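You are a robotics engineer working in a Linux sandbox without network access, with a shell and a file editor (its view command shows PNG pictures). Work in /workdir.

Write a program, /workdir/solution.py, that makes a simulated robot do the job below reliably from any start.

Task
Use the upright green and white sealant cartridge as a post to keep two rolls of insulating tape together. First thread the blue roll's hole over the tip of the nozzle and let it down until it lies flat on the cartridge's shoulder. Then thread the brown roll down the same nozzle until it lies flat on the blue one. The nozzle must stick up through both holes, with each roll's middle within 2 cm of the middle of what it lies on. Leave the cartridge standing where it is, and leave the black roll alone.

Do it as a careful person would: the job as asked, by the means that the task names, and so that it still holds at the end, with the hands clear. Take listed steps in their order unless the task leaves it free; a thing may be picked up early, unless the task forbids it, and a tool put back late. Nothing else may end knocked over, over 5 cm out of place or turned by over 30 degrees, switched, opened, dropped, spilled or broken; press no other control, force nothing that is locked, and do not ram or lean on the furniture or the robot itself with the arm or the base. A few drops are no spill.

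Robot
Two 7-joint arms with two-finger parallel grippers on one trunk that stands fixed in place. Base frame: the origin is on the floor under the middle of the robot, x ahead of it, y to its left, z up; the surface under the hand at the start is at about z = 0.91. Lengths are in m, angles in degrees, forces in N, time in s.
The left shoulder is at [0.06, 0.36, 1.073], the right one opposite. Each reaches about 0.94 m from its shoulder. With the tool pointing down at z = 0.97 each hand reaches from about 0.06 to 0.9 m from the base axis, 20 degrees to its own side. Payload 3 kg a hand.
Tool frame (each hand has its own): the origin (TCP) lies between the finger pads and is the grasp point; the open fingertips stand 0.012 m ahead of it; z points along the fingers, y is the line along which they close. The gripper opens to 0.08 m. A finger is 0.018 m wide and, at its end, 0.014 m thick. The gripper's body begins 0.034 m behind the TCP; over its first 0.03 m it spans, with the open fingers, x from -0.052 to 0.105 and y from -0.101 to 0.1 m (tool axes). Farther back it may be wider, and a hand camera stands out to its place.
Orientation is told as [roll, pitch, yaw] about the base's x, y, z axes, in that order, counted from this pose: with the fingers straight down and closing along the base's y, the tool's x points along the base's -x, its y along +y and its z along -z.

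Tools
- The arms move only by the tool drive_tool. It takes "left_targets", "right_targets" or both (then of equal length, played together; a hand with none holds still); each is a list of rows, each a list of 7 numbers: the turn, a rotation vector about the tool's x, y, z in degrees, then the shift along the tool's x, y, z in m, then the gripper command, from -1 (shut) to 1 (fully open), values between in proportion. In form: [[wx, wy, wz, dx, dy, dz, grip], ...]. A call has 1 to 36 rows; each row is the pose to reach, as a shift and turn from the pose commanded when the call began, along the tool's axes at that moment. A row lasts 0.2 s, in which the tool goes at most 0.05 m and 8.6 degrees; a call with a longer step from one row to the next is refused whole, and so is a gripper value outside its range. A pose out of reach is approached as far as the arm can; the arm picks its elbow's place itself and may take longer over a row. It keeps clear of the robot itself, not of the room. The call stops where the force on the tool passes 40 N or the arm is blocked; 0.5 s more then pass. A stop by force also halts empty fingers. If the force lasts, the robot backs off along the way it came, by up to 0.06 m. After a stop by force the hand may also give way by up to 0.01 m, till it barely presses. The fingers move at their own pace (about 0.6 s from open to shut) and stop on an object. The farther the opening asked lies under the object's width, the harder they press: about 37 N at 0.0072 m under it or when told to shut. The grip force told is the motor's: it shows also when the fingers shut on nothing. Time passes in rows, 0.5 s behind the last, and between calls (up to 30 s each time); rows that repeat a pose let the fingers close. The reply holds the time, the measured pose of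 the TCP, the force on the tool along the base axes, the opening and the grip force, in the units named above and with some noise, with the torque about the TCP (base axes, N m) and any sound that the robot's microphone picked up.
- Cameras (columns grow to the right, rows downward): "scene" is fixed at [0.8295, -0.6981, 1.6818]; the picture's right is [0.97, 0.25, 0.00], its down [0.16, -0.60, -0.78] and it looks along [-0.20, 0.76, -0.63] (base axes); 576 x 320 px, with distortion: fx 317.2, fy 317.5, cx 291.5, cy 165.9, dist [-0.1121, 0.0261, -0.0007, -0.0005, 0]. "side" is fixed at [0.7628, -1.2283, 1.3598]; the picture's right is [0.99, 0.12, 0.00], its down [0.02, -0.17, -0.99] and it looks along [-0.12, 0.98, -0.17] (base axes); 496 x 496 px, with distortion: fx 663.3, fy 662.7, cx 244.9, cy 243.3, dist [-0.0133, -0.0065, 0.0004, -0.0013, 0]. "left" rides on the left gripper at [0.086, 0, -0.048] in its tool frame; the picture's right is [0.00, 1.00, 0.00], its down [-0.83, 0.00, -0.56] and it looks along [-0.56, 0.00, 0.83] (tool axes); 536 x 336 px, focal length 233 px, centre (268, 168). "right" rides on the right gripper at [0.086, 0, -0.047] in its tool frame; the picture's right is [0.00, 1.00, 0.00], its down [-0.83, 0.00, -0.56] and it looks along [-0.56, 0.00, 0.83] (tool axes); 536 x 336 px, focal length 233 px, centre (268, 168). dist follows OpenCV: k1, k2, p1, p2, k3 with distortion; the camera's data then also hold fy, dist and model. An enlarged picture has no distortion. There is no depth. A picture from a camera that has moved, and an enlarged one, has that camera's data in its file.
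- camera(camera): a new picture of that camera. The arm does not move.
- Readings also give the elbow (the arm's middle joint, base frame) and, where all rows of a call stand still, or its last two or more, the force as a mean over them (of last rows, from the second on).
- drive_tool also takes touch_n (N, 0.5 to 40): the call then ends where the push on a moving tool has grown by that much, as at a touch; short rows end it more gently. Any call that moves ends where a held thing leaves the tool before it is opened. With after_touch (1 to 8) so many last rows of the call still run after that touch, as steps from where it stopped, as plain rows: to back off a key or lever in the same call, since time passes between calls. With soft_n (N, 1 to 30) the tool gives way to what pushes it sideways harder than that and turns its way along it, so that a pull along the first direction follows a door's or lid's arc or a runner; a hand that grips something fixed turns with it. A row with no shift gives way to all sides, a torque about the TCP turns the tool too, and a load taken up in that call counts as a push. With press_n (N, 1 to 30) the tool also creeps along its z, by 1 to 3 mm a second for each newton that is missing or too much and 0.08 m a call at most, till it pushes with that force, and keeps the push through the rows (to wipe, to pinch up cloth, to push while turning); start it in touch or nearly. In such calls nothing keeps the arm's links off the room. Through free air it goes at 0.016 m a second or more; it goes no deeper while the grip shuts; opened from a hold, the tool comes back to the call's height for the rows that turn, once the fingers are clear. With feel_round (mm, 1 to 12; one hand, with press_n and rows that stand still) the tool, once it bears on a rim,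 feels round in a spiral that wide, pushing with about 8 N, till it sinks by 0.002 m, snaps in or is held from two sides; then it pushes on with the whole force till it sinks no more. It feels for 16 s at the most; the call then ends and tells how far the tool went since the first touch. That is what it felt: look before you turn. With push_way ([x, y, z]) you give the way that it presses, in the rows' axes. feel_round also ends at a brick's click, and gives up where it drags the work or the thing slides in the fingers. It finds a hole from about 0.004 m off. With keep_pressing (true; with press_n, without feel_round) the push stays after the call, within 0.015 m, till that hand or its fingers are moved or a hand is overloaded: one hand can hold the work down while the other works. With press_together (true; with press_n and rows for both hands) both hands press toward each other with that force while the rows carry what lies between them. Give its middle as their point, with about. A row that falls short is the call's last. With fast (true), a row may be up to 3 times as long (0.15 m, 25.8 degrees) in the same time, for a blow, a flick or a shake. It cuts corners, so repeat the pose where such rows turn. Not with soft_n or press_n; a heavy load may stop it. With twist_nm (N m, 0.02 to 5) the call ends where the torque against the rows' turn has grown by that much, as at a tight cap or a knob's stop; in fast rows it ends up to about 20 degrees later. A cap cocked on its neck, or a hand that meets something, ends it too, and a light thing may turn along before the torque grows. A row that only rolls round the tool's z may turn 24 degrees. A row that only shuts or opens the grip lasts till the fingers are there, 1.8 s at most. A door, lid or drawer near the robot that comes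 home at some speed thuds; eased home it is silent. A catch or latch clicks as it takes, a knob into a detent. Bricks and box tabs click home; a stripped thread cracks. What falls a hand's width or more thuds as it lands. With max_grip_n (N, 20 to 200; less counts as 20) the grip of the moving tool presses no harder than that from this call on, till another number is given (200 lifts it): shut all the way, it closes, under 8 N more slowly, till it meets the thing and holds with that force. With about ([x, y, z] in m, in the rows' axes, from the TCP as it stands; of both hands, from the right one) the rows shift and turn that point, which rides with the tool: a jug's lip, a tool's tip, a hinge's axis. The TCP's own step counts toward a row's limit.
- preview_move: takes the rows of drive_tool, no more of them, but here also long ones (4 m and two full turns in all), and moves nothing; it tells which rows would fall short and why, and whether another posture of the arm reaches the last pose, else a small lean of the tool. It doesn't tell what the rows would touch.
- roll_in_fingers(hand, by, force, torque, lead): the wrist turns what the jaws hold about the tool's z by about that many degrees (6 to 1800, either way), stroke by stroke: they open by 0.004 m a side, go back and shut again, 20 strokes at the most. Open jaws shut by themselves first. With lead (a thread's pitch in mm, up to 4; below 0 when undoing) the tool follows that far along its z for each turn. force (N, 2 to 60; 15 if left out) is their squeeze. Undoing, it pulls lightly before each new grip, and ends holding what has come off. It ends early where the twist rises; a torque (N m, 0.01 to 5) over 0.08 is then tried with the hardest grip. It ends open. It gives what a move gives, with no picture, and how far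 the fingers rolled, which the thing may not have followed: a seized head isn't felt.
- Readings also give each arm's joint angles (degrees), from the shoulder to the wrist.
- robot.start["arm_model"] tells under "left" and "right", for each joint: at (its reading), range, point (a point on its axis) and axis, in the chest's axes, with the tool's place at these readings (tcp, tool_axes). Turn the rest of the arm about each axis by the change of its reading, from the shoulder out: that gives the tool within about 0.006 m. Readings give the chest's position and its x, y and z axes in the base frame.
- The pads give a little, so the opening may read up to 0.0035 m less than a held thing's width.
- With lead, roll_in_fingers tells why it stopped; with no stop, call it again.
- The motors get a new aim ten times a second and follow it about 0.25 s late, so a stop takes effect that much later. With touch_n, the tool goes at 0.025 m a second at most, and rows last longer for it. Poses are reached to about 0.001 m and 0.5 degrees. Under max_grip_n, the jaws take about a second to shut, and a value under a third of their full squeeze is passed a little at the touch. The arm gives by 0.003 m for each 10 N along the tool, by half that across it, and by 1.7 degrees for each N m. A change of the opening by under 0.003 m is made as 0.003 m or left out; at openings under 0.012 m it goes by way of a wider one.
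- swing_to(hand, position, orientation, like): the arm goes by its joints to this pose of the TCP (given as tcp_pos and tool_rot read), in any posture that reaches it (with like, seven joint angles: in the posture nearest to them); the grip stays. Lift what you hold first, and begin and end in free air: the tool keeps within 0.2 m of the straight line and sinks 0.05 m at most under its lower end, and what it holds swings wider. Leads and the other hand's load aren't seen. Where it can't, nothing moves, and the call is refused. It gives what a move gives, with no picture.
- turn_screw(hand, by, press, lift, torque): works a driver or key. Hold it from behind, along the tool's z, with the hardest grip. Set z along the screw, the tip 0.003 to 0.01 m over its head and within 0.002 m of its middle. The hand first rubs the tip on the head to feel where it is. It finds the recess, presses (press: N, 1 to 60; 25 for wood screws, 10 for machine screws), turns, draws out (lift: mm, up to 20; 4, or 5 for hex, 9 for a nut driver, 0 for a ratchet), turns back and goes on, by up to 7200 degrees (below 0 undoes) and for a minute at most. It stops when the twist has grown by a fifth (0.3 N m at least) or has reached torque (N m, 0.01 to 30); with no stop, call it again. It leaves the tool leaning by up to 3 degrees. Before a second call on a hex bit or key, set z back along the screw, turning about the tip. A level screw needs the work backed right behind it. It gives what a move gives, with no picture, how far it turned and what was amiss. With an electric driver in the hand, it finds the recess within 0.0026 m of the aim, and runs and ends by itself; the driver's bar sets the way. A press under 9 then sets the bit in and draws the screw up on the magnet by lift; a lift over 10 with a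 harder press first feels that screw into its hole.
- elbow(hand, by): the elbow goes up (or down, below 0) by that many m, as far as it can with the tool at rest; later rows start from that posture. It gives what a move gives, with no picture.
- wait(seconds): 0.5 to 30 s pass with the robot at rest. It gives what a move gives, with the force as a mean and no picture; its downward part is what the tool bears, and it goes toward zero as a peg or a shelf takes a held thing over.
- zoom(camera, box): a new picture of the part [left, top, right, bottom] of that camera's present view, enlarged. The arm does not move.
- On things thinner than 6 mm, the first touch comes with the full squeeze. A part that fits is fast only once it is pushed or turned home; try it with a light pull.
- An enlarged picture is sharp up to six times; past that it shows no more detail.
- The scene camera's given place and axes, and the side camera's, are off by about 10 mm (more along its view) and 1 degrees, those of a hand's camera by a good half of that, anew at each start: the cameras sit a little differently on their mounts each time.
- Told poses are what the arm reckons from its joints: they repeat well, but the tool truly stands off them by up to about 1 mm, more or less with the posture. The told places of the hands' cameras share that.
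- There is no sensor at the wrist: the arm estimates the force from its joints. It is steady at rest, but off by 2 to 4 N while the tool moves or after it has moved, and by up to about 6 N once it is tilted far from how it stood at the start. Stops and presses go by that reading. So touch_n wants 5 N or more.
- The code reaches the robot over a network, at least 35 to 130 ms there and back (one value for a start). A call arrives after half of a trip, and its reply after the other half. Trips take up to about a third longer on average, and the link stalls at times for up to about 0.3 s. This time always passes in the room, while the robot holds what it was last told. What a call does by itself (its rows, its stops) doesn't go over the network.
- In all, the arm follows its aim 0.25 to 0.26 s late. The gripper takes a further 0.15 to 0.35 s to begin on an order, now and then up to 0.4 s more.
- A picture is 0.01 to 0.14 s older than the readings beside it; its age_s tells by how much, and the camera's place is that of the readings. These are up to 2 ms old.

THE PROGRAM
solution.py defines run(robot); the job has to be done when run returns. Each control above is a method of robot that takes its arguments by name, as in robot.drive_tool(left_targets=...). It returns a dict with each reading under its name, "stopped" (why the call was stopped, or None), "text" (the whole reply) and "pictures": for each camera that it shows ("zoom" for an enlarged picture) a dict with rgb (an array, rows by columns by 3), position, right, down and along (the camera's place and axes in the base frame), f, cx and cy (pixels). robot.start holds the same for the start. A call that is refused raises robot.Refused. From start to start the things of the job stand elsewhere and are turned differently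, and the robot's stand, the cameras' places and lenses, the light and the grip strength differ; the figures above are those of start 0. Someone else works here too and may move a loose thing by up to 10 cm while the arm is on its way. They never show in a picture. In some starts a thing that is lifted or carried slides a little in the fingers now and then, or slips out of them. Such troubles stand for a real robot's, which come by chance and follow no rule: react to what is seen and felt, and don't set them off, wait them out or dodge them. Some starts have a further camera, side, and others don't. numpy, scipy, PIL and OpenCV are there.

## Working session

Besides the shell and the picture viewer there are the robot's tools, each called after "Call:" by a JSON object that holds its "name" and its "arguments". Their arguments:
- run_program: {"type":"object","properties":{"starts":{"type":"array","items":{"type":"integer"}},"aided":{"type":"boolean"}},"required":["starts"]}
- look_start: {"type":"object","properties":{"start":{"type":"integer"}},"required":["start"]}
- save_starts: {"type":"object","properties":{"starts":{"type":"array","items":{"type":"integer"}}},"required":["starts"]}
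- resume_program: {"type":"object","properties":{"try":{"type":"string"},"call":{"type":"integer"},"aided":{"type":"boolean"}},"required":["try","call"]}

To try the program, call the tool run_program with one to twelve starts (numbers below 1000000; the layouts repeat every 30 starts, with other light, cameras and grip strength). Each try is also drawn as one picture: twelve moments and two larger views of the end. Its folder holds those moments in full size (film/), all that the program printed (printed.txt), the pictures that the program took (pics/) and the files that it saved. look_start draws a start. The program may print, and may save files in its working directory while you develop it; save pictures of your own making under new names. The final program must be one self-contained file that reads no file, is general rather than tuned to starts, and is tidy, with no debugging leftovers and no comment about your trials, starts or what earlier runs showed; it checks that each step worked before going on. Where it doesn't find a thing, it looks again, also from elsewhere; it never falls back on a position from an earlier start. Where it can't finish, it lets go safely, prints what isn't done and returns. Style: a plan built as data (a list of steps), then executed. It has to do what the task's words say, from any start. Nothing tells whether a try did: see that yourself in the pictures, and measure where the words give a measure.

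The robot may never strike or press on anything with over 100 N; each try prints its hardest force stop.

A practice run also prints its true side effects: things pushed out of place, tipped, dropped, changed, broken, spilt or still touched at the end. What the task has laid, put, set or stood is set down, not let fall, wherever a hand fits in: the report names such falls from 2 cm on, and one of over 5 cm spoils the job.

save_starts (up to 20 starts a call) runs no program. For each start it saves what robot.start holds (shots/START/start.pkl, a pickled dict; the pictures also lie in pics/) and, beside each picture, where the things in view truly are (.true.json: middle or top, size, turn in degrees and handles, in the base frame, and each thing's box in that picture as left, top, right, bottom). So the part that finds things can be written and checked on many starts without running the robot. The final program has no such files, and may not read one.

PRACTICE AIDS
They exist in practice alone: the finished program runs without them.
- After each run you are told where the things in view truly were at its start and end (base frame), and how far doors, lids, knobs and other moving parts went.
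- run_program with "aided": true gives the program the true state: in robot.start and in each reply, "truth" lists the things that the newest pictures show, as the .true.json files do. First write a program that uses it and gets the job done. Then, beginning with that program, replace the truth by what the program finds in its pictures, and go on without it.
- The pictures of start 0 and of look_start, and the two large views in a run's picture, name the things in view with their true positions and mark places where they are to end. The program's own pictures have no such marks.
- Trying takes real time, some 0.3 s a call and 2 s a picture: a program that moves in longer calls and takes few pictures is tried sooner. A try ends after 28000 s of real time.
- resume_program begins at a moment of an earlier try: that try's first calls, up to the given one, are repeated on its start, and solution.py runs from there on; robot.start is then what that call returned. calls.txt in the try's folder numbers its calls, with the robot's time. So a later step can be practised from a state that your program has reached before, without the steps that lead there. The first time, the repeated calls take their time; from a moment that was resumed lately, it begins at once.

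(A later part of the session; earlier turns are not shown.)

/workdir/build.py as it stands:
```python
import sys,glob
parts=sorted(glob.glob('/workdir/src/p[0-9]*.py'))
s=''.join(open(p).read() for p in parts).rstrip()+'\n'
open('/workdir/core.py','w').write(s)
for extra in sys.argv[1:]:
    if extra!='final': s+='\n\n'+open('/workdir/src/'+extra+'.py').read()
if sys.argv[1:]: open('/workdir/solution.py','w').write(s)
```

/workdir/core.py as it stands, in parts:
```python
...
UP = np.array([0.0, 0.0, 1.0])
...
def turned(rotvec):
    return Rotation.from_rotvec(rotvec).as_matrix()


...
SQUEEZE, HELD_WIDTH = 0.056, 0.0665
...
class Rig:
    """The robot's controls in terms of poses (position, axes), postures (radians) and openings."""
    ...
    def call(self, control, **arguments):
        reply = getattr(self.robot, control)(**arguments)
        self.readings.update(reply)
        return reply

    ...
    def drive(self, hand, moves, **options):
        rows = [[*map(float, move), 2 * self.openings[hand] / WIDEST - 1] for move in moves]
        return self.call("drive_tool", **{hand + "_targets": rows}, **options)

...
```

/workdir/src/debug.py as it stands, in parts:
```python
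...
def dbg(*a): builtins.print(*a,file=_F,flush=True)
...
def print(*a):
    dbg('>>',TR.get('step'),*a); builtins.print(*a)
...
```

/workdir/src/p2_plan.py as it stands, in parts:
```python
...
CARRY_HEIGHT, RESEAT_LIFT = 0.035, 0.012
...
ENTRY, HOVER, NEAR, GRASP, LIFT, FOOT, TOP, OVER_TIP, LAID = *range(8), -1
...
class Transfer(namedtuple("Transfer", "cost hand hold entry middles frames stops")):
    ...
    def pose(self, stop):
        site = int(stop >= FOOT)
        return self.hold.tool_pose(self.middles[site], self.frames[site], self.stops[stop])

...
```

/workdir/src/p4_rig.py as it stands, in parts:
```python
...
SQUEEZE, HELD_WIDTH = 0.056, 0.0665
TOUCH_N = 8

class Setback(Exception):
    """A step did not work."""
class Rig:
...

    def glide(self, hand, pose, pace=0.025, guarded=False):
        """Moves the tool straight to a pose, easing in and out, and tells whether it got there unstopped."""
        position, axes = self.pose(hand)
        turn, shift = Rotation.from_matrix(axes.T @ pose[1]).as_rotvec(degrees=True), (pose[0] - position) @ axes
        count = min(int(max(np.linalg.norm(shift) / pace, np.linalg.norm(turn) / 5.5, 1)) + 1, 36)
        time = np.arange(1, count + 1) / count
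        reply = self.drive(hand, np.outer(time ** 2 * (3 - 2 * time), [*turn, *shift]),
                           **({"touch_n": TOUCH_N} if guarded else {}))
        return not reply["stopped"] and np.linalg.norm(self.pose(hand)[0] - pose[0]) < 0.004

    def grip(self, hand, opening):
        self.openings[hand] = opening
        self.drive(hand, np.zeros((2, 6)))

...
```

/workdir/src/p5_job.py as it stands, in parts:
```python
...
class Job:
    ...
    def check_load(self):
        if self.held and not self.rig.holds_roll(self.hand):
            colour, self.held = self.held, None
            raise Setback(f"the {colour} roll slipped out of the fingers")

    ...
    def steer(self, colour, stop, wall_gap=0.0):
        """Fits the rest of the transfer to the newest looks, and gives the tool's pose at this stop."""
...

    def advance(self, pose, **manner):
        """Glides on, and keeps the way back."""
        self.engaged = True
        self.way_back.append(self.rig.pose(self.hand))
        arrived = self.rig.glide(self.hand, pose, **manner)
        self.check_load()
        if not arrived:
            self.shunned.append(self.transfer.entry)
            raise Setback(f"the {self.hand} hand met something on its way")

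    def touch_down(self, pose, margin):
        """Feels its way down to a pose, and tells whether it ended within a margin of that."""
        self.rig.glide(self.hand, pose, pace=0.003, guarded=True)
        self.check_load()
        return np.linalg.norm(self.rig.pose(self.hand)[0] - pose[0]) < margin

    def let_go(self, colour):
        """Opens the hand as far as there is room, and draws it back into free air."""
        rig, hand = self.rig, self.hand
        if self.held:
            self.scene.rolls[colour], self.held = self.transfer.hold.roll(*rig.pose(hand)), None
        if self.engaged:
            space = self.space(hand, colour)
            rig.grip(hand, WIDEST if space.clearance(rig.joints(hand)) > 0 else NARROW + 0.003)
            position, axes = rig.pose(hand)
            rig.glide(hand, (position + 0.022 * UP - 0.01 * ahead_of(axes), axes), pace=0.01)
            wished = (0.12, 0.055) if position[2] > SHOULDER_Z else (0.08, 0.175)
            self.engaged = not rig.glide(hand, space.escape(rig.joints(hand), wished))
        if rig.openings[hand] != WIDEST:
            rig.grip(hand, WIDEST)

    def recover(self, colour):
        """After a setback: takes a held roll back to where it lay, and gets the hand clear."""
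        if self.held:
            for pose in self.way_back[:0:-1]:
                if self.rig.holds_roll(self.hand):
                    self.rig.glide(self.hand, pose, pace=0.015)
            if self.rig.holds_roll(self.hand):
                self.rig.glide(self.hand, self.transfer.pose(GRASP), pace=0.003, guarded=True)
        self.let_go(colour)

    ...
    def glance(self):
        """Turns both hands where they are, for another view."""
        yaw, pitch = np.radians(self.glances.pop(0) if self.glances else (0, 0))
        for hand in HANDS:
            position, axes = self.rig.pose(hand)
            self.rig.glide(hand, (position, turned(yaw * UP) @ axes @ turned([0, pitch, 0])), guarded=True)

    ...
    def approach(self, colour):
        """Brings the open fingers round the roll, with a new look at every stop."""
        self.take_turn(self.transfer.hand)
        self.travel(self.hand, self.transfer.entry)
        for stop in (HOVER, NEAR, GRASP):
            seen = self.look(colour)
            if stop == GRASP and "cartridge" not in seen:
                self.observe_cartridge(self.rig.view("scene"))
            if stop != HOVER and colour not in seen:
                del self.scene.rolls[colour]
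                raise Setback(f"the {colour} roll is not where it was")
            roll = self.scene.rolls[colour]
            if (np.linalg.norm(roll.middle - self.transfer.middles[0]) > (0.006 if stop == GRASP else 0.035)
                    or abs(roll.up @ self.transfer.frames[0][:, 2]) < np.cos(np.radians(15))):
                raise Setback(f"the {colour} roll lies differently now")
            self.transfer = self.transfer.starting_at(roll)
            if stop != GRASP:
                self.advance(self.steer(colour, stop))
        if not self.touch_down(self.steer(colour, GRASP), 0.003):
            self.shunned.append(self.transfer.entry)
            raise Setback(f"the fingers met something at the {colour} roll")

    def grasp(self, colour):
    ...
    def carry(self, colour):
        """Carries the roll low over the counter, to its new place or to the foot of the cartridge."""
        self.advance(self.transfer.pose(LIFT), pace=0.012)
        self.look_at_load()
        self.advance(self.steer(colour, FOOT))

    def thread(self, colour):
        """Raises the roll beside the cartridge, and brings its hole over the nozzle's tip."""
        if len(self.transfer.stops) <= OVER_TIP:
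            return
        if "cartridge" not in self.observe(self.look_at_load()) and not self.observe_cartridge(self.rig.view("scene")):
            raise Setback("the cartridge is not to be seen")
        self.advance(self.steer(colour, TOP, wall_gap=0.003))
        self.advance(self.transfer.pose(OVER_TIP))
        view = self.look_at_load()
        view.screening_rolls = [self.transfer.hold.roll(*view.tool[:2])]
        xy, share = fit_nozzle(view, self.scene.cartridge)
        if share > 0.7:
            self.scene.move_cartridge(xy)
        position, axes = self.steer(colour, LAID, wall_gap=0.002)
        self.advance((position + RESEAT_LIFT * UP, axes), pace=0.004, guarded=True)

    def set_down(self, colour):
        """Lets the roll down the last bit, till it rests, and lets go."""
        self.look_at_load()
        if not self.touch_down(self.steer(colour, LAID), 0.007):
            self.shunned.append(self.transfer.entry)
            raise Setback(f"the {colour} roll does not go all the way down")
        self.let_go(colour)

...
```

```bash
cd /workdir && ls runs | tail -30; ls runs/016_start3; head -70 runs/016_start3/debug.txt; head -40 runs/016_start3/calls.txt | cut -c1-260
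```

```text
005_start2
006_start28
007_start11
007_start2
007_start22
007_start7
008_start7
009_start7
010_start22
010_start7
011_start9
012_start9
013_start0
013_start1
013_start10
013_start12
013_start13
013_start2
013_start3
013_start4
013_start5
013_start6
013_start7
013_start8
014_start4
014_start7
014_start9
015_start19
016_start0
016_start3
calls.txt
debug.txt
film
film.png
log.pkl
pics
printed.txt
solution.py
 pic0 scene survey t=0.0
     mount 1.00 [-5.2 -2.9  7.2 -6.7]
 pic1 right survey t=0.0
     mount 1.00 [ 2.1  3.1 -0.7 -1.8]
 pic2 left survey t=0.0
     corner 0.94 [293.2 114.5  -0.1] gaps [119.9 113.3]
     cart 0.72 [-2.4 -1.2]
     corner 0.96 [293.3 114.4  -0.1] gaps [126.5  99.6]
     lying black 1.00 @[ 719.6 -180.8  919.5] 0 brown 0.96 [-0.3 -0.5  0.5] 0/0 blue 1.00 [ 0.  -1.1  0.5] 0/0
     cart 0.76 [ -2.3 -24.6]
PLAN r52 cost 14.4 72>80 post n=9 foot [  9.  -18.2] lean 0 entry [ 57.6   0.  -38.7 116.   61.3  46.3  88.6]
   cpu choose 5.0
   drift [ 57.6   0.  -38.7 116.   61.3  46.3  88.6] [-27.9  -0.   27.9  -0.    0.1   0.1   0.1]
     mount 0.97 [-6.5 -3.2  7.4 -6.4]
 pic3 right approach t=10.2
     roll blue [ 0.1 -0.3  0.5] 0/0
     cart 0.76 [-0.5 -0.3]
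     corner 0.96 [293.6 114.6  -0.1] gaps [125.   99.1]
     lying blue 0.96 [ 0.1 -0.3  0.5] 0/0 black 0.97 [-0.1 -0.3  0.5] 0/0
     mount 1.00 [-6.1 -2.7  7.4 -7.2]
 pic4 right approach t=12.9
     roll blue [-0.2 -0.1  0.5] 0/0
     cart 0.66 [-0.1 -0.5]
     corner 0.98 [293.2 115.   -0.1] gaps [124.1  99.6]
     lying blue 0.99 [-0.2 -0.1  0.5] 0/0
     mount 1.00 [-5.7 -2.6  7.3 -7.9]
 pic5 right approach t=14.9
     roll blue [-0.1  0.   0.5] 0/0
     cart 0.81 [-1.2 -0.1]
     corner 1.00 [293.2 115.   -0.1] gaps [125.3  99.4]
     lying blue 0.94 [-0.1  0.   0.5] 0/0
  grip 0.056 t=19.5 w 67.3 F 20.5 z 925.3 [ 1.3 -2.   0.6] [ 0.9 -2.1 -0.3] gap 22.5
 pic6 right carry t=20.7
     HOLD 0.88 [ 2.5  0.1 -5.7] 52.1 err [-0.1  0.7 -0.1] 0/0
 pic7 right thread t=22.6
     HOLD 0.91 [ 2.5  0.1 -5.9] 52.1 err [0.  0.6 0.1] 0/0
     cart 0.73 [-0.1 -0. ]
     corner 0.86 [295.6 115.2  -0.1] gaps [126.6  99.6]
 pic8 right thread t=26.9
     HOLD 0.82 [ 3.6  0.7 -5.2] 52.2 err [-0.2 -0.1  0.9] 0/0
     nozzle 1.00 [-0.4  0.1]
   STOP thread 31.8 drive_tool stopped in row 14 (right hand): the force on the tool changed by as much as was asked; the commanded pose now lies on the row's li [-0.3 -0.9  1.6]
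>> thread Setback: the right hand met something on its way
  grip 0.080 t=46.4 w 79.8 F 0.0 z 925.4 [ 0.2 -3.8  2.4] [ 1.6 -1.4  0.7] gap 22.3
PLAN r52 cost 15.1 63>80 post n=9 foot [  9.  -18.2] lean 0 entry [ 67.1  -5.7 -41.8 122.6  57.9  30.7  98.2]
   cpu choose 5.6
     mount 0.97 [-5.8 -2.5  7.3 -6.3]
 pic9 right approach t=57.3
     roll blue [0.1 0.5 0.5] 0/0
     cart 0.75 [-0.5  0. ]
     corner 0.95 [293.7 115.1  -0.1] gaps [125.1  99.3]
     lying black 0.92 [-0.3 -0.   0.5] 0/0 blue 0.95 [0.1 0.5 0.5] 0/0
     mount 1.00 [-6.1 -2.6  7.5 -8.2]
 pic10 right approach t=59.9
     roll blue [0.1 0.3 0.5] 0/0
     cart 0.62 [ 0.1 -0.1]
     corner 0.95 [293.6 115.1  -0.1] gaps [124.4  99.4]
     lying blue 0.99 [0.1 0.3 0.5] 0/0
     mount 1.00 [-5.6 -2.2  7.7 -7.5]
 pic11 right approach t=61.6
     roll blue [0.1 0.4 0.5] 0/0
     cart 0.78 [-1.1 -0.1]
     corner 0.95 [294.2 114.9  -0.1] gaps [126.2  99.5]
     lying blue 0.96 [0.1 0.4 0.5] 0/0
  grip 0.056 t=66.3 w 66.8 F 21.2 z 926.3 [ 0.  -4.1 -0.7] [ 0.3 -2.9  0.2] gap 22.8
 pic12 right carry t=67.6
     HOLD 0.86 [ 0.5 -0.3 -6.3] 51.7 err [ 0.  -0.2 -0.1] 1/0
 pic13 right thread t=69.7
     HOLD 0.89 [ 0.2  0.3 -6.4] 51.8 err [-0.2 -0.1  0.3] 0/0
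     cart 0.79 [-0.1 -0.2]
1 0.1 s camera
2 0.2 s camera
3 0.5 s camera
4 8.6 s swing_to
5 10.2 s swing_to
6 10.3 s camera
7 12.9 s drive_tool
8 13.0 s camera
9 14.9 s drive_tool
10 15.0 s camera
11 18.1 s drive_tool
12 19.5 s drive_tool
13 20.7 s drive_tool
14 20.8 s camera
15 22.6 s drive_tool
16 22.8 s camera
17 25.6 s drive_tool
18 26.9 s drive_tool
19 27.0 s camera
20 31.8 s drive_tool
21 33.7 s drive_tool
22 35.3 s drive_tool
23 39.5 s drive_tool
24 42.0 s drive_tool
25 45.0 s drive_tool
26 46.4 s drive_tool
27 47.6 s drive_tool
28 50.0 s drive_tool
29 57.3 s swing_to
30 57.4 s camera
31 59.9 s drive_tool
32 60.0 s camera
33 61.6 s drive_tool
34 61.7 s camera
35 64.7 s drive_tool
36 66.3 s drive_tool
37 67.6 s drive_tool
38 67.7 s camera
39 69.7 s drive_tool
40 69.8 s camera
```

```bash
cd /workdir && head -70 runs/016_start0/debug.txt; cat src/probe.py | head -60
```

```text
 pic0 scene survey t=0.0
     mount 0.99 [ 1.5 -3.1 -7.   8.2]
 pic1 right survey t=0.0
     mount 1.00 [-3.9  0.2  3.5 -0.1]
 pic2 left survey t=0.0
     corner 0.43 [442.8 163.2  -0.4] gaps [156.7 168.2]
     corner 0.84 [444.5 162.8  -0.3] gaps [158.5 168.2]
     cart 0.55 [-5.2  2.5]
     corner 0.48 [444.1 155.9  -0.4] gaps [162.  171.1]
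     lying black 0.68 @[ 829.1 -126.8  919.5] 0 brown 0.76 [-1.8  3.1  0.5] 0/0
     cart 0.60 [-3.2 -5.5]
     corner 0.99 [444.2 162.6  -0.3] gaps [160.3 186.6]
     lying black 0.94 @[ 830.3 -133.9  919.5] 0 blue 0.99 [ 0.5 -2.6  0.5] 0/0 brown 0.97 [-1.7 -3.1  0.5] 0/0
     cart 0.82 [-8.8 20.6]
PLAN r52 cost 21.3 55>30 post n=9 foot [  9.  -18.1] lean 9 entry [ -37.    23.9   76.1  126.  -119.2    1.9  -89.3]
   cpu choose 5.4
     mount 0.85 [ 1.6 -1.8 -6.6  8.6]
 pic3 right approach t=19.9
     roll blue [0.4 0.6 0.5] 0/0
     corner 0.97 [444.2 165.3  -0.3] gaps [160.4 189.5]
     lying blue 0.99 [0.4 0.6 0.5] 0/0
     mount 0.86 [ 0.1 -2.6 -6.6  7.3]
 pic4 right approach t=22.5
     roll blue [ 1.7 -1.2  0.5] 0/0
     corner 1.00 [444.2 163.5  -0.3] gaps [160.3 187.6]
     lying blue 0.97 [ 1.7 -1.1  0.5] 0/0
     mount 0.91 [ 0.6 -2.6 -6.8  6. ]
 pic5 right approach t=24.6
     roll blue [ 0.9 -0.3  0.5] 0/0
     corner 1.00 [444.2 164.1  -0.3] gaps [160.5 188.6]
     lying blue 0.98 [ 0.9 -0.3  0.5] 0/0
 pic6 scene approach t=24.6
     cart 0.81 [-2.3 -6. ]
  grip 0.056 t=29.2 w 67.2 F 37.0 z 925.2 [0.3 0.8 3.3] [0.2 0.8 3.4] gap 19.6
 pic7 right carry t=30.4
     HOLD 0.92 [ 2.8 -0.5 -5.7] 52.2 err [ 1.5 -0.6  0.1] 0/1
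 pic8 right thread t=34.1
     HOLD 0.93 [ 2.6 -0.7 -6. ] 52.0 err [ 0.7 -0.4 -0.8] 0/0
     cart 0.74 [ 0.5 -1.6]
     corner 0.90 [443.6 165.5  -0.2] gaps [156.3 186.2]
 pic9 right thread t=38.3
     HOLD 0.91 [ 3.  -0.5 -5.8] 52.0 err [ 1.2 -0.6 -0.5] 9/8
     nozzle 1.00 [ 0.6 -0.5]
   STOP thread 40.7 drive_tool stopped in row 6 (right hand): the force on the tool changed by as much as was asked; the commanded pose now lies on the row's lin [1.5 1.1 7. ]
>> thread Setback: the right hand met something on its way
  grip 0.080 t=57.6 w 80.0 F 0.1 z 925.2 [ 0.5 -0.3  3.4] [ 0.3 -0.1  1.8] gap 21.6
PLAN r52 cost 20.5 53>30 post n=9 foot [  9.  -18.2] lean 9 entry [ -25.9   15.2   65.7  122.  -132.1   -2.4  -67. ]
   cpu choose 6.3
     mount 0.86 [ 0.9 -1.9 -6.7  6.2]
 pic10 right approach t=71.0
     roll blue [0.8 0.3 0.5] 0/0
     corner 1.00 [443.6 164.9  -0.2] gaps [156.2 184.4]
     lying blue 0.99 [0.8 0.3 0.5] 0/0
     mount 0.86 [ 0.4 -2.1 -6.8  7. ]
 pic11 right approach t=73.5
     roll blue [ 0.8 -0.3  0.5] 0/0
     corner 1.00 [443.6 164.3  -0.3] gaps [156.2 183.8]
     lying blue 0.98 [ 0.8 -0.2  0.5] 0/0
     mount 0.91 [ 0.2 -2.1 -7.   5.6]
 pic12 right approach t=75.8
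     roll blue [ 0.5 -0.6  0.5] 0/0
     corner 0.98 [443.6 164.   -0.3] gaps [156.2 183.4]
 pic13 scene approach t=75.8
     cart 0.80 [-2.2 -5.7]
  grip 0.056 t=80.1 w 67.2 F 37.1 z 925.6 [ 0.  -0.3  2.3] [ 0.  -0.5  2.4] gap 17.5
 pic14 right carry t=81.3
     HOLD 0.96 [ 1.5 -0.2 -5.9] 51.7 err [ 0.4 -0.3  0.1] 0/0
   dls dev carry [   0.4   46.6   17.8   86.2  -70.9   -3.2 -128. ] [ -6.5   2.3   9.2  -1.5 -10.5   4.5   4.8]
 pic15 right thread t=85.2
     HOLD 0.92 [ 2.1 -0.1 -6.1] 51.6 err [ 0.7 -0.9 -0.2] 0/0
import pickle
def untold(e): return Rotation.from_euler('xyz',e,degrees=True).as_matrix()@np.diag([-1,1,-1])
def told(R): return Rotation.from_matrix(R@np.diag([-1,1,-1])).as_euler('xyz',degrees=True)
def run(robot):
    np.set_printoptions(precision=1,suppress=True,linewidth=200)
    st=dict(robot.start); log=[]
    cart=[np.array(t['centre']) for t in st['truth'] if 'cartridge' in t['name']][0]
    s=Scene()
    if abs(cart[0]-.917)<.01:
        h='right'; s.corner=Corner(.3449,.0637,0); s.rolls=dict(a=np.array([.419,-.05,.919]),b=np.array([.543,-.292,.919]),c=np.array([.843,-.23,.919]))
    else:
        h='left'; s.corner=Corner(.4981,.414,0); s.rolls=dict(a=np.array([.724,.271,.919]),b=np.array([.628,.038,.919]),c=np.array([.873,.12,.919]))
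    s.cartridge=cart; A=Arm(h); O=Arm('left' if h=='right' else 'right'); rng=np.random.default_rng(1)
    if h=='left': st.update(robot.swing_to(hand='right',position=[.35,-.45,1.4],orientation=[0,0,0]))
    sp=Space(A,s,O.balls(np.radians(st[O.hand+'_joint angles'])))
    def q(): return np.radians(st[h+'_joint angles'])
    def pose(): return np.array(st[h+'_tcp_pos']),untold(st[h+'_tool_rot'])
    def sw(k):
        pp,RR=A.tool(k)
        try: st.update(robot.swing_to(hand=h,position=list(pp[0]),orientation=list(told(RR[0])),like=list(np.degrees(k))))
        except robot.Refused as e: print('refused',np.degrees(q()).round(),np.degrees(k).round(),e); return False
        return True
    def move(d,n,g=1,**k):
        d=pose()[1].T@np.array(d)
        st.update(robot.drive_tool(**{h+'_targets':[[0,0,0,*(d*i/n),g] for i in range(1,n+1)]},**k))
    def low(qq):
        C,r=A.balls(qq); L=s.corner.local(C[0]); d=np.where(L[:,0]>0,C[0,:,2]-r-.91,1); return d,L
    n=0; tries=0
    while n<16 and tries<4000:
        tries+=1
        p=s.corner.place(rng.uniform(.15,.45),rng.uniform(-.4,-.05),1.2)
        Q,_=A.postures(p,aim(rng.uniform(-60,90),rng.uniform(60,85)),3)
        if not len(Q): continue
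        Q=Q[(sp.clearance(Q)>.05)&(np.minimum(Q-JOINT_LOW,JOINT_HIGH-Q).min(1)>.15)&(np.abs(Q[:,2])<1.3)&(Q[:,1]>-.7)&(Q[:,6]<0)]
        if not len(Q): continue
        g=Q[rng.integers(len(Q))]; R=A.tool(g)[1]
        P,_=A.follow(g,p-[0,0,.3],R,60); P=P[0]; k=[i for i in range(60) if low(P[i])[0].min()<0]
        if not k: continue
        k=k[0]; d,L=low(P[k])
        if d.argmin()>27 or L[d.argmin(),0]<.04 or L[d.argmin(),1]<-.4: continue
        if (np.minimum(P[:k+3]-JOINT_LOW,JOINT_HIGH-P[:k+3]).min()<.08) or sp.clearance(P[:k+1]).min()<.003: continue
        C,r=A.balls(P[k]); 
        if min((np.hypot(np.maximum(np.hypot(*(C[0,:,:2]-b[:2]).T)-.034,0),np.maximum(C[0,:,2]-.929,0))-r).min() for b in s.rolls.values())<.018: continue
        rt=sp.route(q(),g)
        if rt is None: continue
        ok=True
        for w in rt:
            for kk in np.linspace(q(),w,int(np.abs(w-q())[:6].max()/.7)+2)[1:]: ok=ok and sw(kk)
        if not ok: continue
        n+=1; z0=pose()[0][2]
        move([0,0,-(k*.005-.03)],10)
        if not st['stopped']: move([0,0,-.05],36,touch_n=5)
        d,L=low(q()); log.append((h,q(),st['stopped']))
        print(np.degrees(q()),'ball',d.argmin(),'%.1f'%(d.min()*1000),st[h+'_contact_force'],(st['stopped'] or '')[30:90])
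        move([0,0,z0-pose()[0][2]],10)
    pickle.dump(log,open('touch.pkl','wb'))
```

```bash
cd /workdir && cat > src/exp1.py <<'EOF'
def run(robot):
    np.set_printoptions(precision=1,suppress=True,linewidth=200)
    rig=Rig(robot); h='right'; rig.openings[h]=SQUEEZE
    rig.call('wait',seconds=0.5)
    p0,R=rig.pose(h)
    def rep(tag,r): print(tag,(rig.pose(h)[0]-p0)*1000,np.array(r[h+'_contact_force']),(r['stopped'] or '')[:400])
    def move(dz,n,eased,**o):
        p,R=rig.pose(h); t=np.arange(1,n+1)/n; t=t*t*(3-2*t) if eased else t
        return rig.drive(h,np.outer(t,[0,0,0,*((p0+dz*UP-p)@R)]),**o)
    for eased,n,tn in ((0,18,8),(1,18,8),(0,18,6),(1,18,10),(1,30,8),(1,18,12),(0,18,5)):
        rep(f'eased {eased} n {n} touch {tn}',move(-.07,n,eased,touch_n=tn))
        rep('   up',move(0,8,1))
    for k in range(1,9): rep('plain',move(-.01*k,3,0))
EOF
python3 build.py exp1
```

```text
(no output)
```

Call:
{"name": "resume_program", "arguments": {"try": "016_start3", "call": 19, "aided": true}}

```text
start 3: the program ran to its end; ended at 81 s after 23 calls; force stops 0; side effects: tape blue is still touched; picture: runs/017_start3/film.png
truly, at the start (base frame, m): roll of insulating tape middle [0.662, 0.017, 0.919], turned 119.0 degrees; caulk cartridge middle [0.774, 0.015, 1.051], turned -173.0 degrees; roll of insulating tape middle [0.462, -0.179, 0.919], turned -46.0 degrees
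truly, at the end (base frame, m): roll of insulating tape middle [0.774, 0.015, 1.138], turned 127.0 degrees; caulk cartridge middle [0.774, 0.015, 1.051], turned -173.0 degrees; roll of insulating tape middle [0.462, -0.179, 0.919], turned -46.0 degrees; roll of insulating tape middle [0.72, -0.18, 0.919], turned -90.0 degrees
eased 0 n 18 touch 8 [ -0.1  -0.1 -70.4] [ 1.7 -3.2  0.4] 
   up [-0.1 -0.6  0.1] [-0.3 -3.  -5.4] 
eased 1 n 18 touch 8 [ 0.  -0.8 -8.4] [-0.5 -0.2  0.3] stopped in row 6 (right hand): the force on the tool changed by as much as was asked; the commanded pose now lies on the row's line, as far along as the tool got
   up [-0.5  0.5  0.4] [-1.3 -3.2 -4.5] 
eased 0 n 18 touch 6 [ -0.3   0.9 -25.2] [-1.1 -1.7 -3. ] stopped in row 8 (right hand): the force on the tool changed by as much as was asked; the commanded pose now lies on the row's line, as far along as the tool got
   up [ 0.4 -0.8  0.1] [-0.1 -2.8 -3.9] 
eased 1 n 18 touch 10 [ -0.1   0.  -70.2] [ 0.4 -3.9 -1.4] 
   up [-0.1  0.4  0.1] [-0.1 -2.9 -5.1] 
eased 1 n 30 touch 8 [ -0.4   0.1 -69.7] [ 0.1 -2.1 -1. ] 
   up [ 1.2 -0.2  0.1] [-1.4 -0.3 -2.9] 
eased 1 n 18 touch 12 [ -0.3  -0.4 -70.2] [-0.6 -2.4 -2.9] 
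   up [ 0.2  0.1 -0.2] [-1.4 -3.  -2.9] 
eased 0 n 18 touch 5 [ -0.3   0.1 -52.7] [-2.1 -3.3 -3. ] stopped in row 15 (right hand): the force on the tool changed by as much as was asked; the commanded pose now lies on the row's line, as far along as the tool got
   up [-0.5  0.3  0.2] [-0.1 -1.4 -1.8] 
plain [  0.5   0.2 -10.6] [ 1.  -3.  -1.4] 
plain [  0.1   0.5 -20.2] [-1.2 -3.  -0.4] 
plain [ -0.6   0.1 -29.9] [ 0.2 -2.4 -0.4] 
plain [  0.3  -0.7 -39.3] [-0.4 -3.1 -0.7] 
plain [ -0.2   0.1 -50.8] [ 0.5 -2.5  0.2] 
plain [  0.    0.2 -59.3] [ 0.4 -3.  -0.6] 
plain [  0.2  -0.2 -70.4] [ 0.6 -2.3 -0.3] 
plain [  0.3   0.  -80.1] [-0.6 -3.2  0.4]
```

```bash
cd /workdir && python3 - <<'EOF'
import re
p='src/p4_rig.py'; s=open(p).read()
s=s.replace('TOUCH_N = 8','TOUCH_N = 10')
old=s[s.index('    def glide('):s.index('    def grip(')]
new='''    def miss(self, hand, pose):
        return np.linalg.norm(self.pose(hand)[0] - pose[0])

    def glide(self, hand, pose, pace=0.025, **options):
        """Moves the tool straight to a pose, easing in and out, and tells whether it got there unstopped."""
        position, axes = self.pose(hand)
        turn, shift = Rotation.from_matrix(axes.T @ pose[1]).as_rotvec(degrees=True), (pose[0] - position) @ axes
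        count = min(int(max(np.linalg.norm(shift) / pace, np.linalg.norm(turn) / 5.5, 1)) + 1, 36)
        time = np.arange(1, count + 1) / count
        reply = self.drive(hand, np.outer(time ** 2 * (3 - 2 * time), [*turn, *shift]), **options)
        return not reply["stopped"] and self.miss(hand, pose) < 0.004

    def feel(self, hand, pose, margin=0.004):
        """Feels its way to within a margin of a pose. The force is only estimated, so a touch has to repeat."""
        miss = np.inf
        while True:
            self.glide(hand, pose, pace=0.004, touch_n=TOUCH_N)
            before, miss = miss, self.miss(hand, pose)
            if miss < margin or miss > before - 0.003:
                return miss < margin

'''
s=s.replace(old,new); open(p,'w').write(s)
p='src/p5_job.py'; s=open(p).read()
old=s[s.index('    def advance('):s.index('    def let_go(')]
new='''    def advance(self, move, pose, **manner):
        """Glides or feels its way on, and keeps the way back."""
        self.engaged = True
        self.way_back.append(self.rig.pose(self.hand))
        arrived = move(self.rig, self.hand, pose, **manner)
        self.check_load()
        if not arrived:
            self.shunned.append(self.transfer.entry)
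            raise Setback(f"the {self.hand} hand met something on its way")

'''
s=s.replace(old,new)
s=s.replace('self.rig.glide(self.hand, self.transfer.pose(GRASP), pace=0.003, guarded=True)','self.rig.feel(self.hand, self.transfer.pose(GRASP))')
s=s.replace('turned([0, pitch, 0])), guarded=True)','turned([0, pitch, 0])), touch_n=TOUCH_N)')
s=s.replace('''                self.advance(self.steer(colour, stop))
        if not self.touch_down(self.steer(colour, GRASP), 0.003):
            self.shunned.append(self.transfer.entry)
            raise Setback(f"the fingers met something at the {colour} roll")
''','''                self.advance(Rig.glide, self.steer(colour, stop))
        self.advance(Rig.feel, self.steer(colour, GRASP), margin=0.003)
''')
s=s.replace('self.advance(self.transfer.pose(LIFT), pace=0.012)','self.advance(Rig.glide, self.transfer.pose(LIFT), pace=0.012)')
s=s.replace('self.advance(self.steer(colour, FOOT))','self.advance(Rig.glide, self.steer(colour, FOOT))')
s=s.replace('self.advance(self.steer(colour, TOP, wall_gap=0.003))','self.advance(Rig.glide, self.steer(colour, TOP, wall_gap=0.003))')
s=s.replace('self.advance(self.transfer.pose(OVER_TIP))','self.advance(Rig.glide, self.transfer.pose(OVER_TIP))')
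s=s.replace('self.advance((position + RESEAT_LIFT * UP, axes), pace=0.004, guarded=True)','self.advance(Rig.feel, (position + RESEAT_LIFT * UP, axes))')
s=s.replace('''        if not self.touch_down(self.steer(colour, LAID), 0.007):
            self.shunned.append(self.transfer.entry)
            raise Setback(f"the {colour} roll does not go all the way down")
''','''        self.advance(Rig.feel, self.steer(colour, LAID), margin=0.007)
''')
open(p,'w').write(s)
EOF
python3 build.py debug
```

```text
(no output)
```

Call:
{"name": "run_program", "arguments": {"starts": [0,3,1,2], "aided": true}}

```text
start 0: the program ran to its end; ended at 897 s after 410 calls; force stops 0; side effects: none; picture: runs/018_start0/film.png
truly, at the start (base frame, m): roll of insulating tape middle [0.491, 0.107, 0.919], turned -79.0 degrees; caulk cartridge middle [0.891, -0.021, 1.051], turned 11.0 degrees; roll of insulating tape middle [0.731, -0.216, 0.919], turned 52.0 degrees
truly, at the end (base frame, m): roll of insulating tape middle [0.492, 0.113, 0.919], turned -83.0 degrees; caulk cartridge middle [0.888, -0.021, 1.051], turned 14.0 degrees; roll of insulating tape middle [0.731, -0.216, 0.919], turned 52.0 degrees; roll of insulating tape middle [0.833, -0.13, 0.919], turned -90.0 degrees
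Setback: the blue roll does not lie flat and centred on its seat
Setback: the blue roll does not lie flat and centred on its seat
Setback: the blue roll does not lie flat and centred on its seat
Setback: the blue roll does not lie flat and centred on its seat
Setback: the blue roll does not lie flat and centred on its seat
Setback: the blue roll does not lie flat and centred on its seat
Setback: the blue roll does not lie flat and centred on its seat
Setback: the blue roll does not lie flat and centred on its seat
Setback: the blue roll does not lie flat and centred on its seat
Setback: the blue roll does not lie flat and centred on its seat
Setback: the blue roll does not lie flat and centred on its seat
Setback: the blue roll does not lie flat and centred on its seat
Setback: the blue roll does not lie flat and centred on its seat
Setback: the blue roll does not lie flat and centred on its seat
Setback: the blue roll does not lie flat and centred on its seat
Setback: the blue roll does not lie flat and centred on its seat
Not done: thread the blue roll onto the nozzle; thread the brown roll onto the blue one

start 3: the program ran to its end; ended at 750 s after 410 calls; force stops 0; side effects: none; picture: runs/018_start3/film.png
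truly, at the start (base frame, m): roll of insulating tape middle [0.662, 0.017, 0.919], turned 119.0 degrees; caulk cartridge middle [0.774, 0.015, 1.051], turned -173.0 degrees; roll of insulating tape middle [0.462, -0.179, 0.919], turned -46.0 degrees
truly, at the end (base frame, m): roll of insulating tape middle [0.66, 0.011, 0.919], turned 123.0 degrees; caulk cartridge middle [0.776, 0.015, 1.051], turned -173.0 degrees; roll of insulating tape middle [0.462, -0.179, 0.919], turned -46.0 degrees; roll of insulating tape middle [0.72, -0.18, 0.919], turned -90.0 degrees
Setback: the right hand met something on its way
Setback: the right hand met something on its way
Setback: the right hand met something on its way
Setback: the right hand met something on its way
Setback: the right hand met something on its way
Setback: the right hand met something on its way
Setback: the right hand met something on its way
Setback: the right hand met something on its way
Setback: the right hand met something on its way
Setback: the right hand met something on its way
Setback: the right hand met something on its way
Setback: the right hand met something on its way
Setback: the right hand met something on its way
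Setback: the right hand met something on its way
Setback: the right hand met something on its way
Setback: the right hand met something on its way
Not done: thread the blue roll onto the nozzle; thread the brown roll onto the blue one

start 1: the program ran to its end; ended at 578 s after 327 calls; force stops 0; side effects: none; picture: runs/018_start1/film.png
truly, at the start (base frame, m): roll of insulating tape middle [0.425, 0.175, 0.919], turned 177.0 degrees; caulk cartridge middle [0.629, -0.013, 1.051], turned 16.0 degrees; roll of insulating tape middle [0.615, -0.158, 0.919], turned -172.0 degrees
truly, at the end (base frame, m): roll of insulating tape middle [0.546, -0.03, 0.919], turned 163.0 degrees; caulk cartridge middle [0.63, -0.013, 1.052], turned 16.0 degrees; roll of insulating tape middle [0.615, -0.158, 0.919], turned -172.0 degrees; roll of insulating tape middle [0.735, -0.08, 0.919], turned -90.0 degrees
Setback: the left hand met something on its way
Setback: the left hand met something on its way
Setback: the left hand met something on its way
Setback: the blue roll slipped out of the fingers
Setback: the blue roll slipped out of the fingers
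Setback: the blue roll slipped out of the fingers
Setback: the left hand met something on its way
Setback: the left hand met something on its way
Setback: the blue roll slipped out of the fingers
Setback: the blue roll slipped out of the fingers
Setback: the left hand met something on its way
Setback: the blue roll slipped out of the fingers
Setback: the left hand met something on its way
Setback: the blue roll lies differently now
Setback: the blue roll slipped out of the fingers
Setback: the left hand met something on its way
Not done: thread the blue roll onto the nozzle; thread the brown roll onto the blue one

start 2: the program ran to its end; ended at 580 s after 353 calls; force stops 0; side effects: none; picture: runs/018_start2/film.png
truly, at the start (base frame, m): roll of insulating tape middle [0.451, 0.443, 0.919], turned -70.0 degrees; caulk cartridge middle [0.359, 0.483, 1.051], turned -39.0 degrees; roll of insulating tape middle [0.246, 0.174, 0.919], turned 31.0 degrees
truly, at the end (base frame, m): roll of insulating tape middle [0.375, 0.395, 0.919], turned -99.0 degrees; caulk cartridge middle [0.359, 0.487, 1.051], turned -39.0 degrees; roll of insulating tape middle [0.246, 0.174, 0.919], turned 31.0 degrees; roll of insulating tape middle [0.446, 0.22, 0.919], turned -90.0 degrees
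Setback: the blue roll slipped out of the fingers
Setback: the blue roll slipped out of the fingers
Setback: the blue roll slipped out of the fingers
Setback: the left hand met something on its way
Setback: the left hand met something on its way
Setback: the blue roll lies differently now
Setback: the left hand met something on its way
Setback: the blue roll does not sit properly in the fingers
Setback: the left hand met something on its way
Setback: the left hand met something on its way
Setback: the left hand met something on its way
Setback: the left hand met something on its way
Setback: the left hand met something on its way
Setback: the left hand met something on its way
Setback: the left hand met something on its way
Setback: the left hand met something on its way
Not done: thread the blue roll onto the nozzle; thread the brown roll onto the blue one
```

```bash
cd /workdir && for s in 0 3; do echo == $s; grep -v "mount\|corner\|lying" runs/018_start$s/debug.txt | sed -n 14,62p | cut -c1-220; done
```

```text
== 0
     roll blue [ 0.7 -0.4  0.5] 0/0
 pic6 scene approach t=24.4
     cart 0.81 [-2.4 -6. ]
  grip 0.056 t=28.6 w 67.2 F 36.6 z 924.9 [-0.1  1.2  3. ] [0.3 0.7 2.8] gap 18.9
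 pic7 right carry t=29.8
     HOLD 0.93 [ 2.7  0.  -5.3] 51.6 err [ 0.4 -0.5 -0.1] 1/1
 pic8 right thread t=33.5
     HOLD 0.93 [ 2.7 -0.5 -4.9] 51.5 err [ 0.1 -0.6 -0.1] 0/0
     cart 0.70 [ 0.5 -0.7]
 pic9 right thread t=37.7
     HOLD 0.88 [ 3.  -0.1 -5.7] 51.4 err [ 0.3  0.2 -0.2] 9/9
     nozzle 1.00 [0.5 0. ]
   STOP thread 40.4 drive_tool stopped in row 7 (right hand): the force on the tool changed by as much as was asked; the commanded pose now lies on the row's lin [0.3 0.9 4.2]
   STOP thread 42.2 drive_tool stopped in row 5 (right hand): the force on the tool changed by as much as was asked; the commanded pose now lies on the row's lin [1.5 0.3 1.6]
 pic10 right set_down t=61.6
     HOLD 0.90 [ 2.   0.  -5.3] 46.3 err [ 0.9 -0.4  0.4] 5/5
  grip 0.080 t=64.5 w 80.0 F 0.0 z 924.9 [-0.7  2.   0.8] [-0.2  2.1  1.4] gap 20.4
   dls dev set_down [ -28.4   -5.3   59.3  118.7 -127.6  -27.2  -62.7] [-42.5  39.5  53.4  22.3  60.1  43.1 -79.7]
 pic11 right inspect t=68.7
     roll blue [-0.2  0.1  0.5] 0/0
ACCEPT? blue [-399.7  128.1 -216.5] tilt 0.0
>> inspect Setback: the blue roll does not lie flat and centred on its seat
PLAN r52 cost 20.5 55>30 post n=9 foot [  9.  -18.2] lean 9 entry [ -28.8   18.3   68.1  122.1 -129.8   -2.8  -73.7]
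   cpu choose 5.7
 pic12 right approach t=77.8
     roll blue [0.1 0.3 0.5] 0/0
 pic13 right approach t=80.2
     roll blue [ 0.2 -0.1  0.5] 0/0
 pic14 right approach t=82.4
     roll blue [-0.   0.1  0.5] 0/0
 pic15 scene approach t=82.4
     cart 0.80 [-2.7 -5.6]
  grip 0.056 t=86.3 w 67.2 F 36.7 z 925.9 [1.3 0.5 2.1] [1.5 0.4 2.3] gap 19.5
 pic16 right carry t=87.5
     HOLD 0.93 [ 2.  -0.  -6.5] 51.8 err [ 0.4 -0.1  0.1] 0/0
   dls dev carry [   0.1   46.1   18.5   90.6  -50.1   -6.4 -150.5] [ -9.6   4.4  12.2  -4.8 -26.    6.8  17.6]
 pic17 right thread t=91.3
     HOLD 0.92 [ 2.6  0.5 -6.6] 51.6 err [ 0.7  0.5 -0.3] 1/0
     cart 0.75 [ 0.1 -0.1]
 pic18 right thread t=95.4
     HOLD 0.91 [ 2.8  0.  -6.4] 51.6 err [ 0.3  0.2 -0.1] 9/9
     nozzle 1.00 [0.3 0. ]
   STOP thread 98.2 drive_tool stopped in row 7 (right hand): the force on the tool changed by as much as was asked; the commanded pose now lies on the row's lin [2.1 1.  2.6]
   dls dev thread [ 215.8  -24.5 -173.4  134.6  -16.7  -30.6 -175.7] [-231.    63.9  231.7  -17.4 -124.3   42.   101. ]
 pic19 right set_down t=118.0
     HOLD 0.91 [ 2.2  0.  -6.7] 51.5 err [ 0.7 -0.5  0.2] 0/0
  grip 0.080 t=120.6 w 80.0 F 0.1 z 926.4 [0.3 1.7 3.4] [0.7 1.1 1.8] gap 21.7
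 pic20 right inspect t=124.3
     roll blue [-0.1  0.9  0.5] 0/0
== 3
     cart 0.67 [-0.  -0.4]
 pic5 right approach t=14.4
     roll blue [0.1 0.2 0.5] 0/0
     cart 0.81 [-1.1  0.1]
  grip 0.056 t=18.4 w 67.3 F 21.2 z 924.7 [-0.2 -3.5  0.5] [-0.1 -3.5  0.3] gap 22.0
 pic6 right carry t=19.6
     HOLD 0.86 [ 2.3  0.2 -5.1] 51.9 err [0.1 0.2 0.3] 0/0
 pic7 right thread t=21.8
     HOLD 0.91 [ 2.4  0.1 -4.8] 51.9 err [-0.1  0.3  0.5] 0/0
     cart 0.76 [-0.1  0.2]
 pic8 right thread t=26.2
     HOLD 0.76 [ 3.2  0.6 -5.1] 52.3 err [-0.1  0.5  1.1] 1/0
     nozzle 1.00 [-0.5  0.3]
   STOP thread 31.3 drive_tool stopped in row 14 (right hand): the force on the tool changed by as much as was asked; the commanded pose now lies on the row's li [ 1.8 -4.1  0.6]
   STOP thread 33.2 drive_tool stopped in row 5 (right hand): the force on the tool changed by as much as was asked; the commanded pose now lies on the row's lin [-0.4 -2.4  0.6]
>> thread Setback: the right hand met something on its way
  grip 0.080 t=47.5 w 80.0 F 0.0 z 924.9 [-0.7 -1.3  1.4] [-0.4 -3.9 -0.1] gap 21.9
PLAN r52 cost 15.0 60>80 post n=9 foot [  9.  -18.1] lean 0 entry [ 68.   -7.  -40.7 124.4  56.6  26.3 101.1]
   cpu choose 5.7
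 pic9 right approach t=58.5
     roll blue [0.5 0.  0.5] 0/0
     cart 0.71 [-0.3  0.3]
 pic10 right approach t=61.1
     roll blue [0.3 0.2 0.5] 0/0
     cart 0.64 [0.3 0.2]
 pic11 right approach t=63.0
     roll blue [ 0.3 -0.1  0.5] 0/0
     cart 0.81 [-0.9  0. ]
  grip 0.056 t=67.1 w 66.5 F 21.3 z 925.2 [ 0.4 -2.  -0.3] [ 0.4 -3.4  1.1] gap 23.0
 pic12 right carry t=68.3
     HOLD 0.93 [ 2.7  0.  -5.8] 52.0 err [0.5 0.1 0.9] 0/0
 pic13 right thread t=70.3
     HOLD 0.92 [ 3.1  0.2 -5.3] 51.8 err [0.1 0.6 1.1] 0/0
     cart 0.77 [0.2 0.1]
 pic14 right thread t=74.6
     HOLD 0.82 [ 3.4  0.5 -6. ] 52.0 err [-0.7  0.6  0.8] 0/0
     nozzle 1.00 [-0.4 -0.1]
   STOP thread 79.8 drive_tool stopped in row 14 (right hand): the force on the tool changed by as much as was asked; the commanded pose now lies on the row's li [-0.7 -3.6  0.2]
   STOP thread 81.4 drive_tool stopped in row 5 (right hand): the force on the tool changed by as much as was asked; the commanded pose now lies on the row's lin [-0.8 -1.6 -0.7]
>> thread Setback: the right hand met something on its way
  grip 0.080 t=95.4 w 80.0 F 0.1 z 925.9 [-0.7 -3.2 -1.5] [-0.6 -3.2 -1.4] gap 23.5
PLAN r52 cost 14.0 75>70 post n=9 foot [  9.  -18.2] lean 0 entry [ 79.    2.8 -62.1 113.9  63.1  51.1  86.3]
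   cpu choose 5.4
 pic15 right approach t=105.8
     roll blue [0.1 0.1 0.5] 0/0
     cart 0.76 [-0.7  0.3]
 pic16 right approach t=108.3
     roll blue [ 0.  -0.   0.5] 0/0
     cart 0.64 [-0.1  0. ]
```

```bash
cd /workdir && sed -i 's/site = int(stop >= FOOT)/site = int(stop >= FOOT or stop == LAID)/' src/p2_plan.py && python3 build.py debug && cat > dbg.sh <<'EOF'
#!/bin/sh
# dbg.sh RUN START : compact debug view
grep -v "mount\|corner\|lying\|cpu\| pic" runs/$1_start$2/debug.txt | sed 's/stopped in row \([0-9]*\) ([a-z]* hand): the force on the tool changed.*\(\[[^]]*\]\)$/row \1 touch \2/' | cut -c1-200
EOF
chmod +x dbg.sh
```

```text
(no output)
```

Call:
{"name": "run_program", "arguments": {"starts": [0,3,1,2], "aided": true}}

```text
start 0: the program ran to its end; ended at 81 s after 56 calls; force stops 0; side effects: none; picture: runs/019_start0/film.png
truly, at the start (base frame, m): roll of insulating tape middle [0.491, 0.107, 0.919], turned -79.0 degrees; caulk cartridge middle [0.891, -0.021, 1.051], turned 11.0 degrees; roll of insulating tape middle [0.731, -0.216, 0.919], turned 52.0 degrees
truly, at the end (base frame, m): roll of insulating tape middle [0.892, -0.019, 1.136], turned -104.0 degrees; caulk cartridge middle [0.891, -0.021, 1.051], turned 11.0 degrees; roll of insulating tape middle [0.89, -0.022, 1.155], turned 126.0 degrees; roll of insulating tape middle [0.833, -0.13, 0.919], turned -90.0 degrees
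Done: both rolls lie on the cartridge, with the nozzle through their holes.

start 3: the program ran to its end; ended at 73 s after 50 calls; force stops 0; side effects: none; picture: runs/019_start3/film.png
truly, at the start (base frame, m): roll of insulating tape middle [0.662, 0.017, 0.919], turned 119.0 degrees; caulk cartridge middle [0.774, 0.015, 1.051], turned -173.0 degrees; roll of insulating tape middle [0.462, -0.179, 0.919], turned -46.0 degrees
truly, at the end (base frame, m): roll of insulating tape middle [0.774, 0.015, 1.136], turned 127.0 degrees; caulk cartridge middle [0.774, 0.015, 1.051], turned -173.0 degrees; roll of insulating tape middle [0.773, 0.014, 1.155], turned -99.0 degrees; roll of insulating tape middle [0.72, -0.18, 0.919], turned -90.0 degrees
Done: both rolls lie on the cartridge, with the nozzle through their holes.

start 1: the program ran to its end; ended at 172 s after 93 calls; force stops 0; side effects: none; picture: runs/019_start1/film.png
truly, at the start (base frame, m): roll of insulating tape middle [0.425, 0.175, 0.919], turned 177.0 degrees; caulk cartridge middle [0.629, -0.013, 1.051], turned 16.0 degrees; roll of insulating tape middle [0.615, -0.158, 0.919], turned -172.0 degrees
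truly, at the end (base frame, m): roll of insulating tape middle [0.629, -0.012, 1.136], turned 136.0 degrees; caulk cartridge middle [0.629, -0.013, 1.051], turned 16.0 degrees; roll of insulating tape middle [0.627, -0.013, 1.155], turned -121.0 degrees; roll of insulating tape middle [0.735, -0.08, 0.919], turned -90.0 degrees
Setback: the blue roll slipped out of the fingers
Setback: the brown roll slipped out of the fingers
Done: both rolls lie on the cartridge, with the nozzle through their holes.

start 2: the program ran to its end; ended at 123 s after 80 calls; force stops 0; side effects: none; picture: runs/019_start2/film.png
truly, at the start (base frame, m): roll of insulating tape middle [0.451, 0.443, 0.919], turned -70.0 degrees; caulk cartridge middle [0.359, 0.483, 1.051], turned -39.0 degrees; roll of insulating tape middle [0.246, 0.174, 0.919], turned 31.0 degrees
truly, at the end (base frame, m): roll of insulating tape middle [0.36, 0.48, 1.136], turned -79.0 degrees; caulk cartridge middle [0.359, 0.483, 1.051], turned -39.0 degrees; roll of insulating tape middle [0.362, 0.478, 1.155], turned -53.0 degrees; roll of insulating tape middle [0.446, 0.22, 0.919], turned -90.0 degrees
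Setback: the way on is not clear
Done: both rolls lie on the cartridge, with the nozzle through their holes.
```

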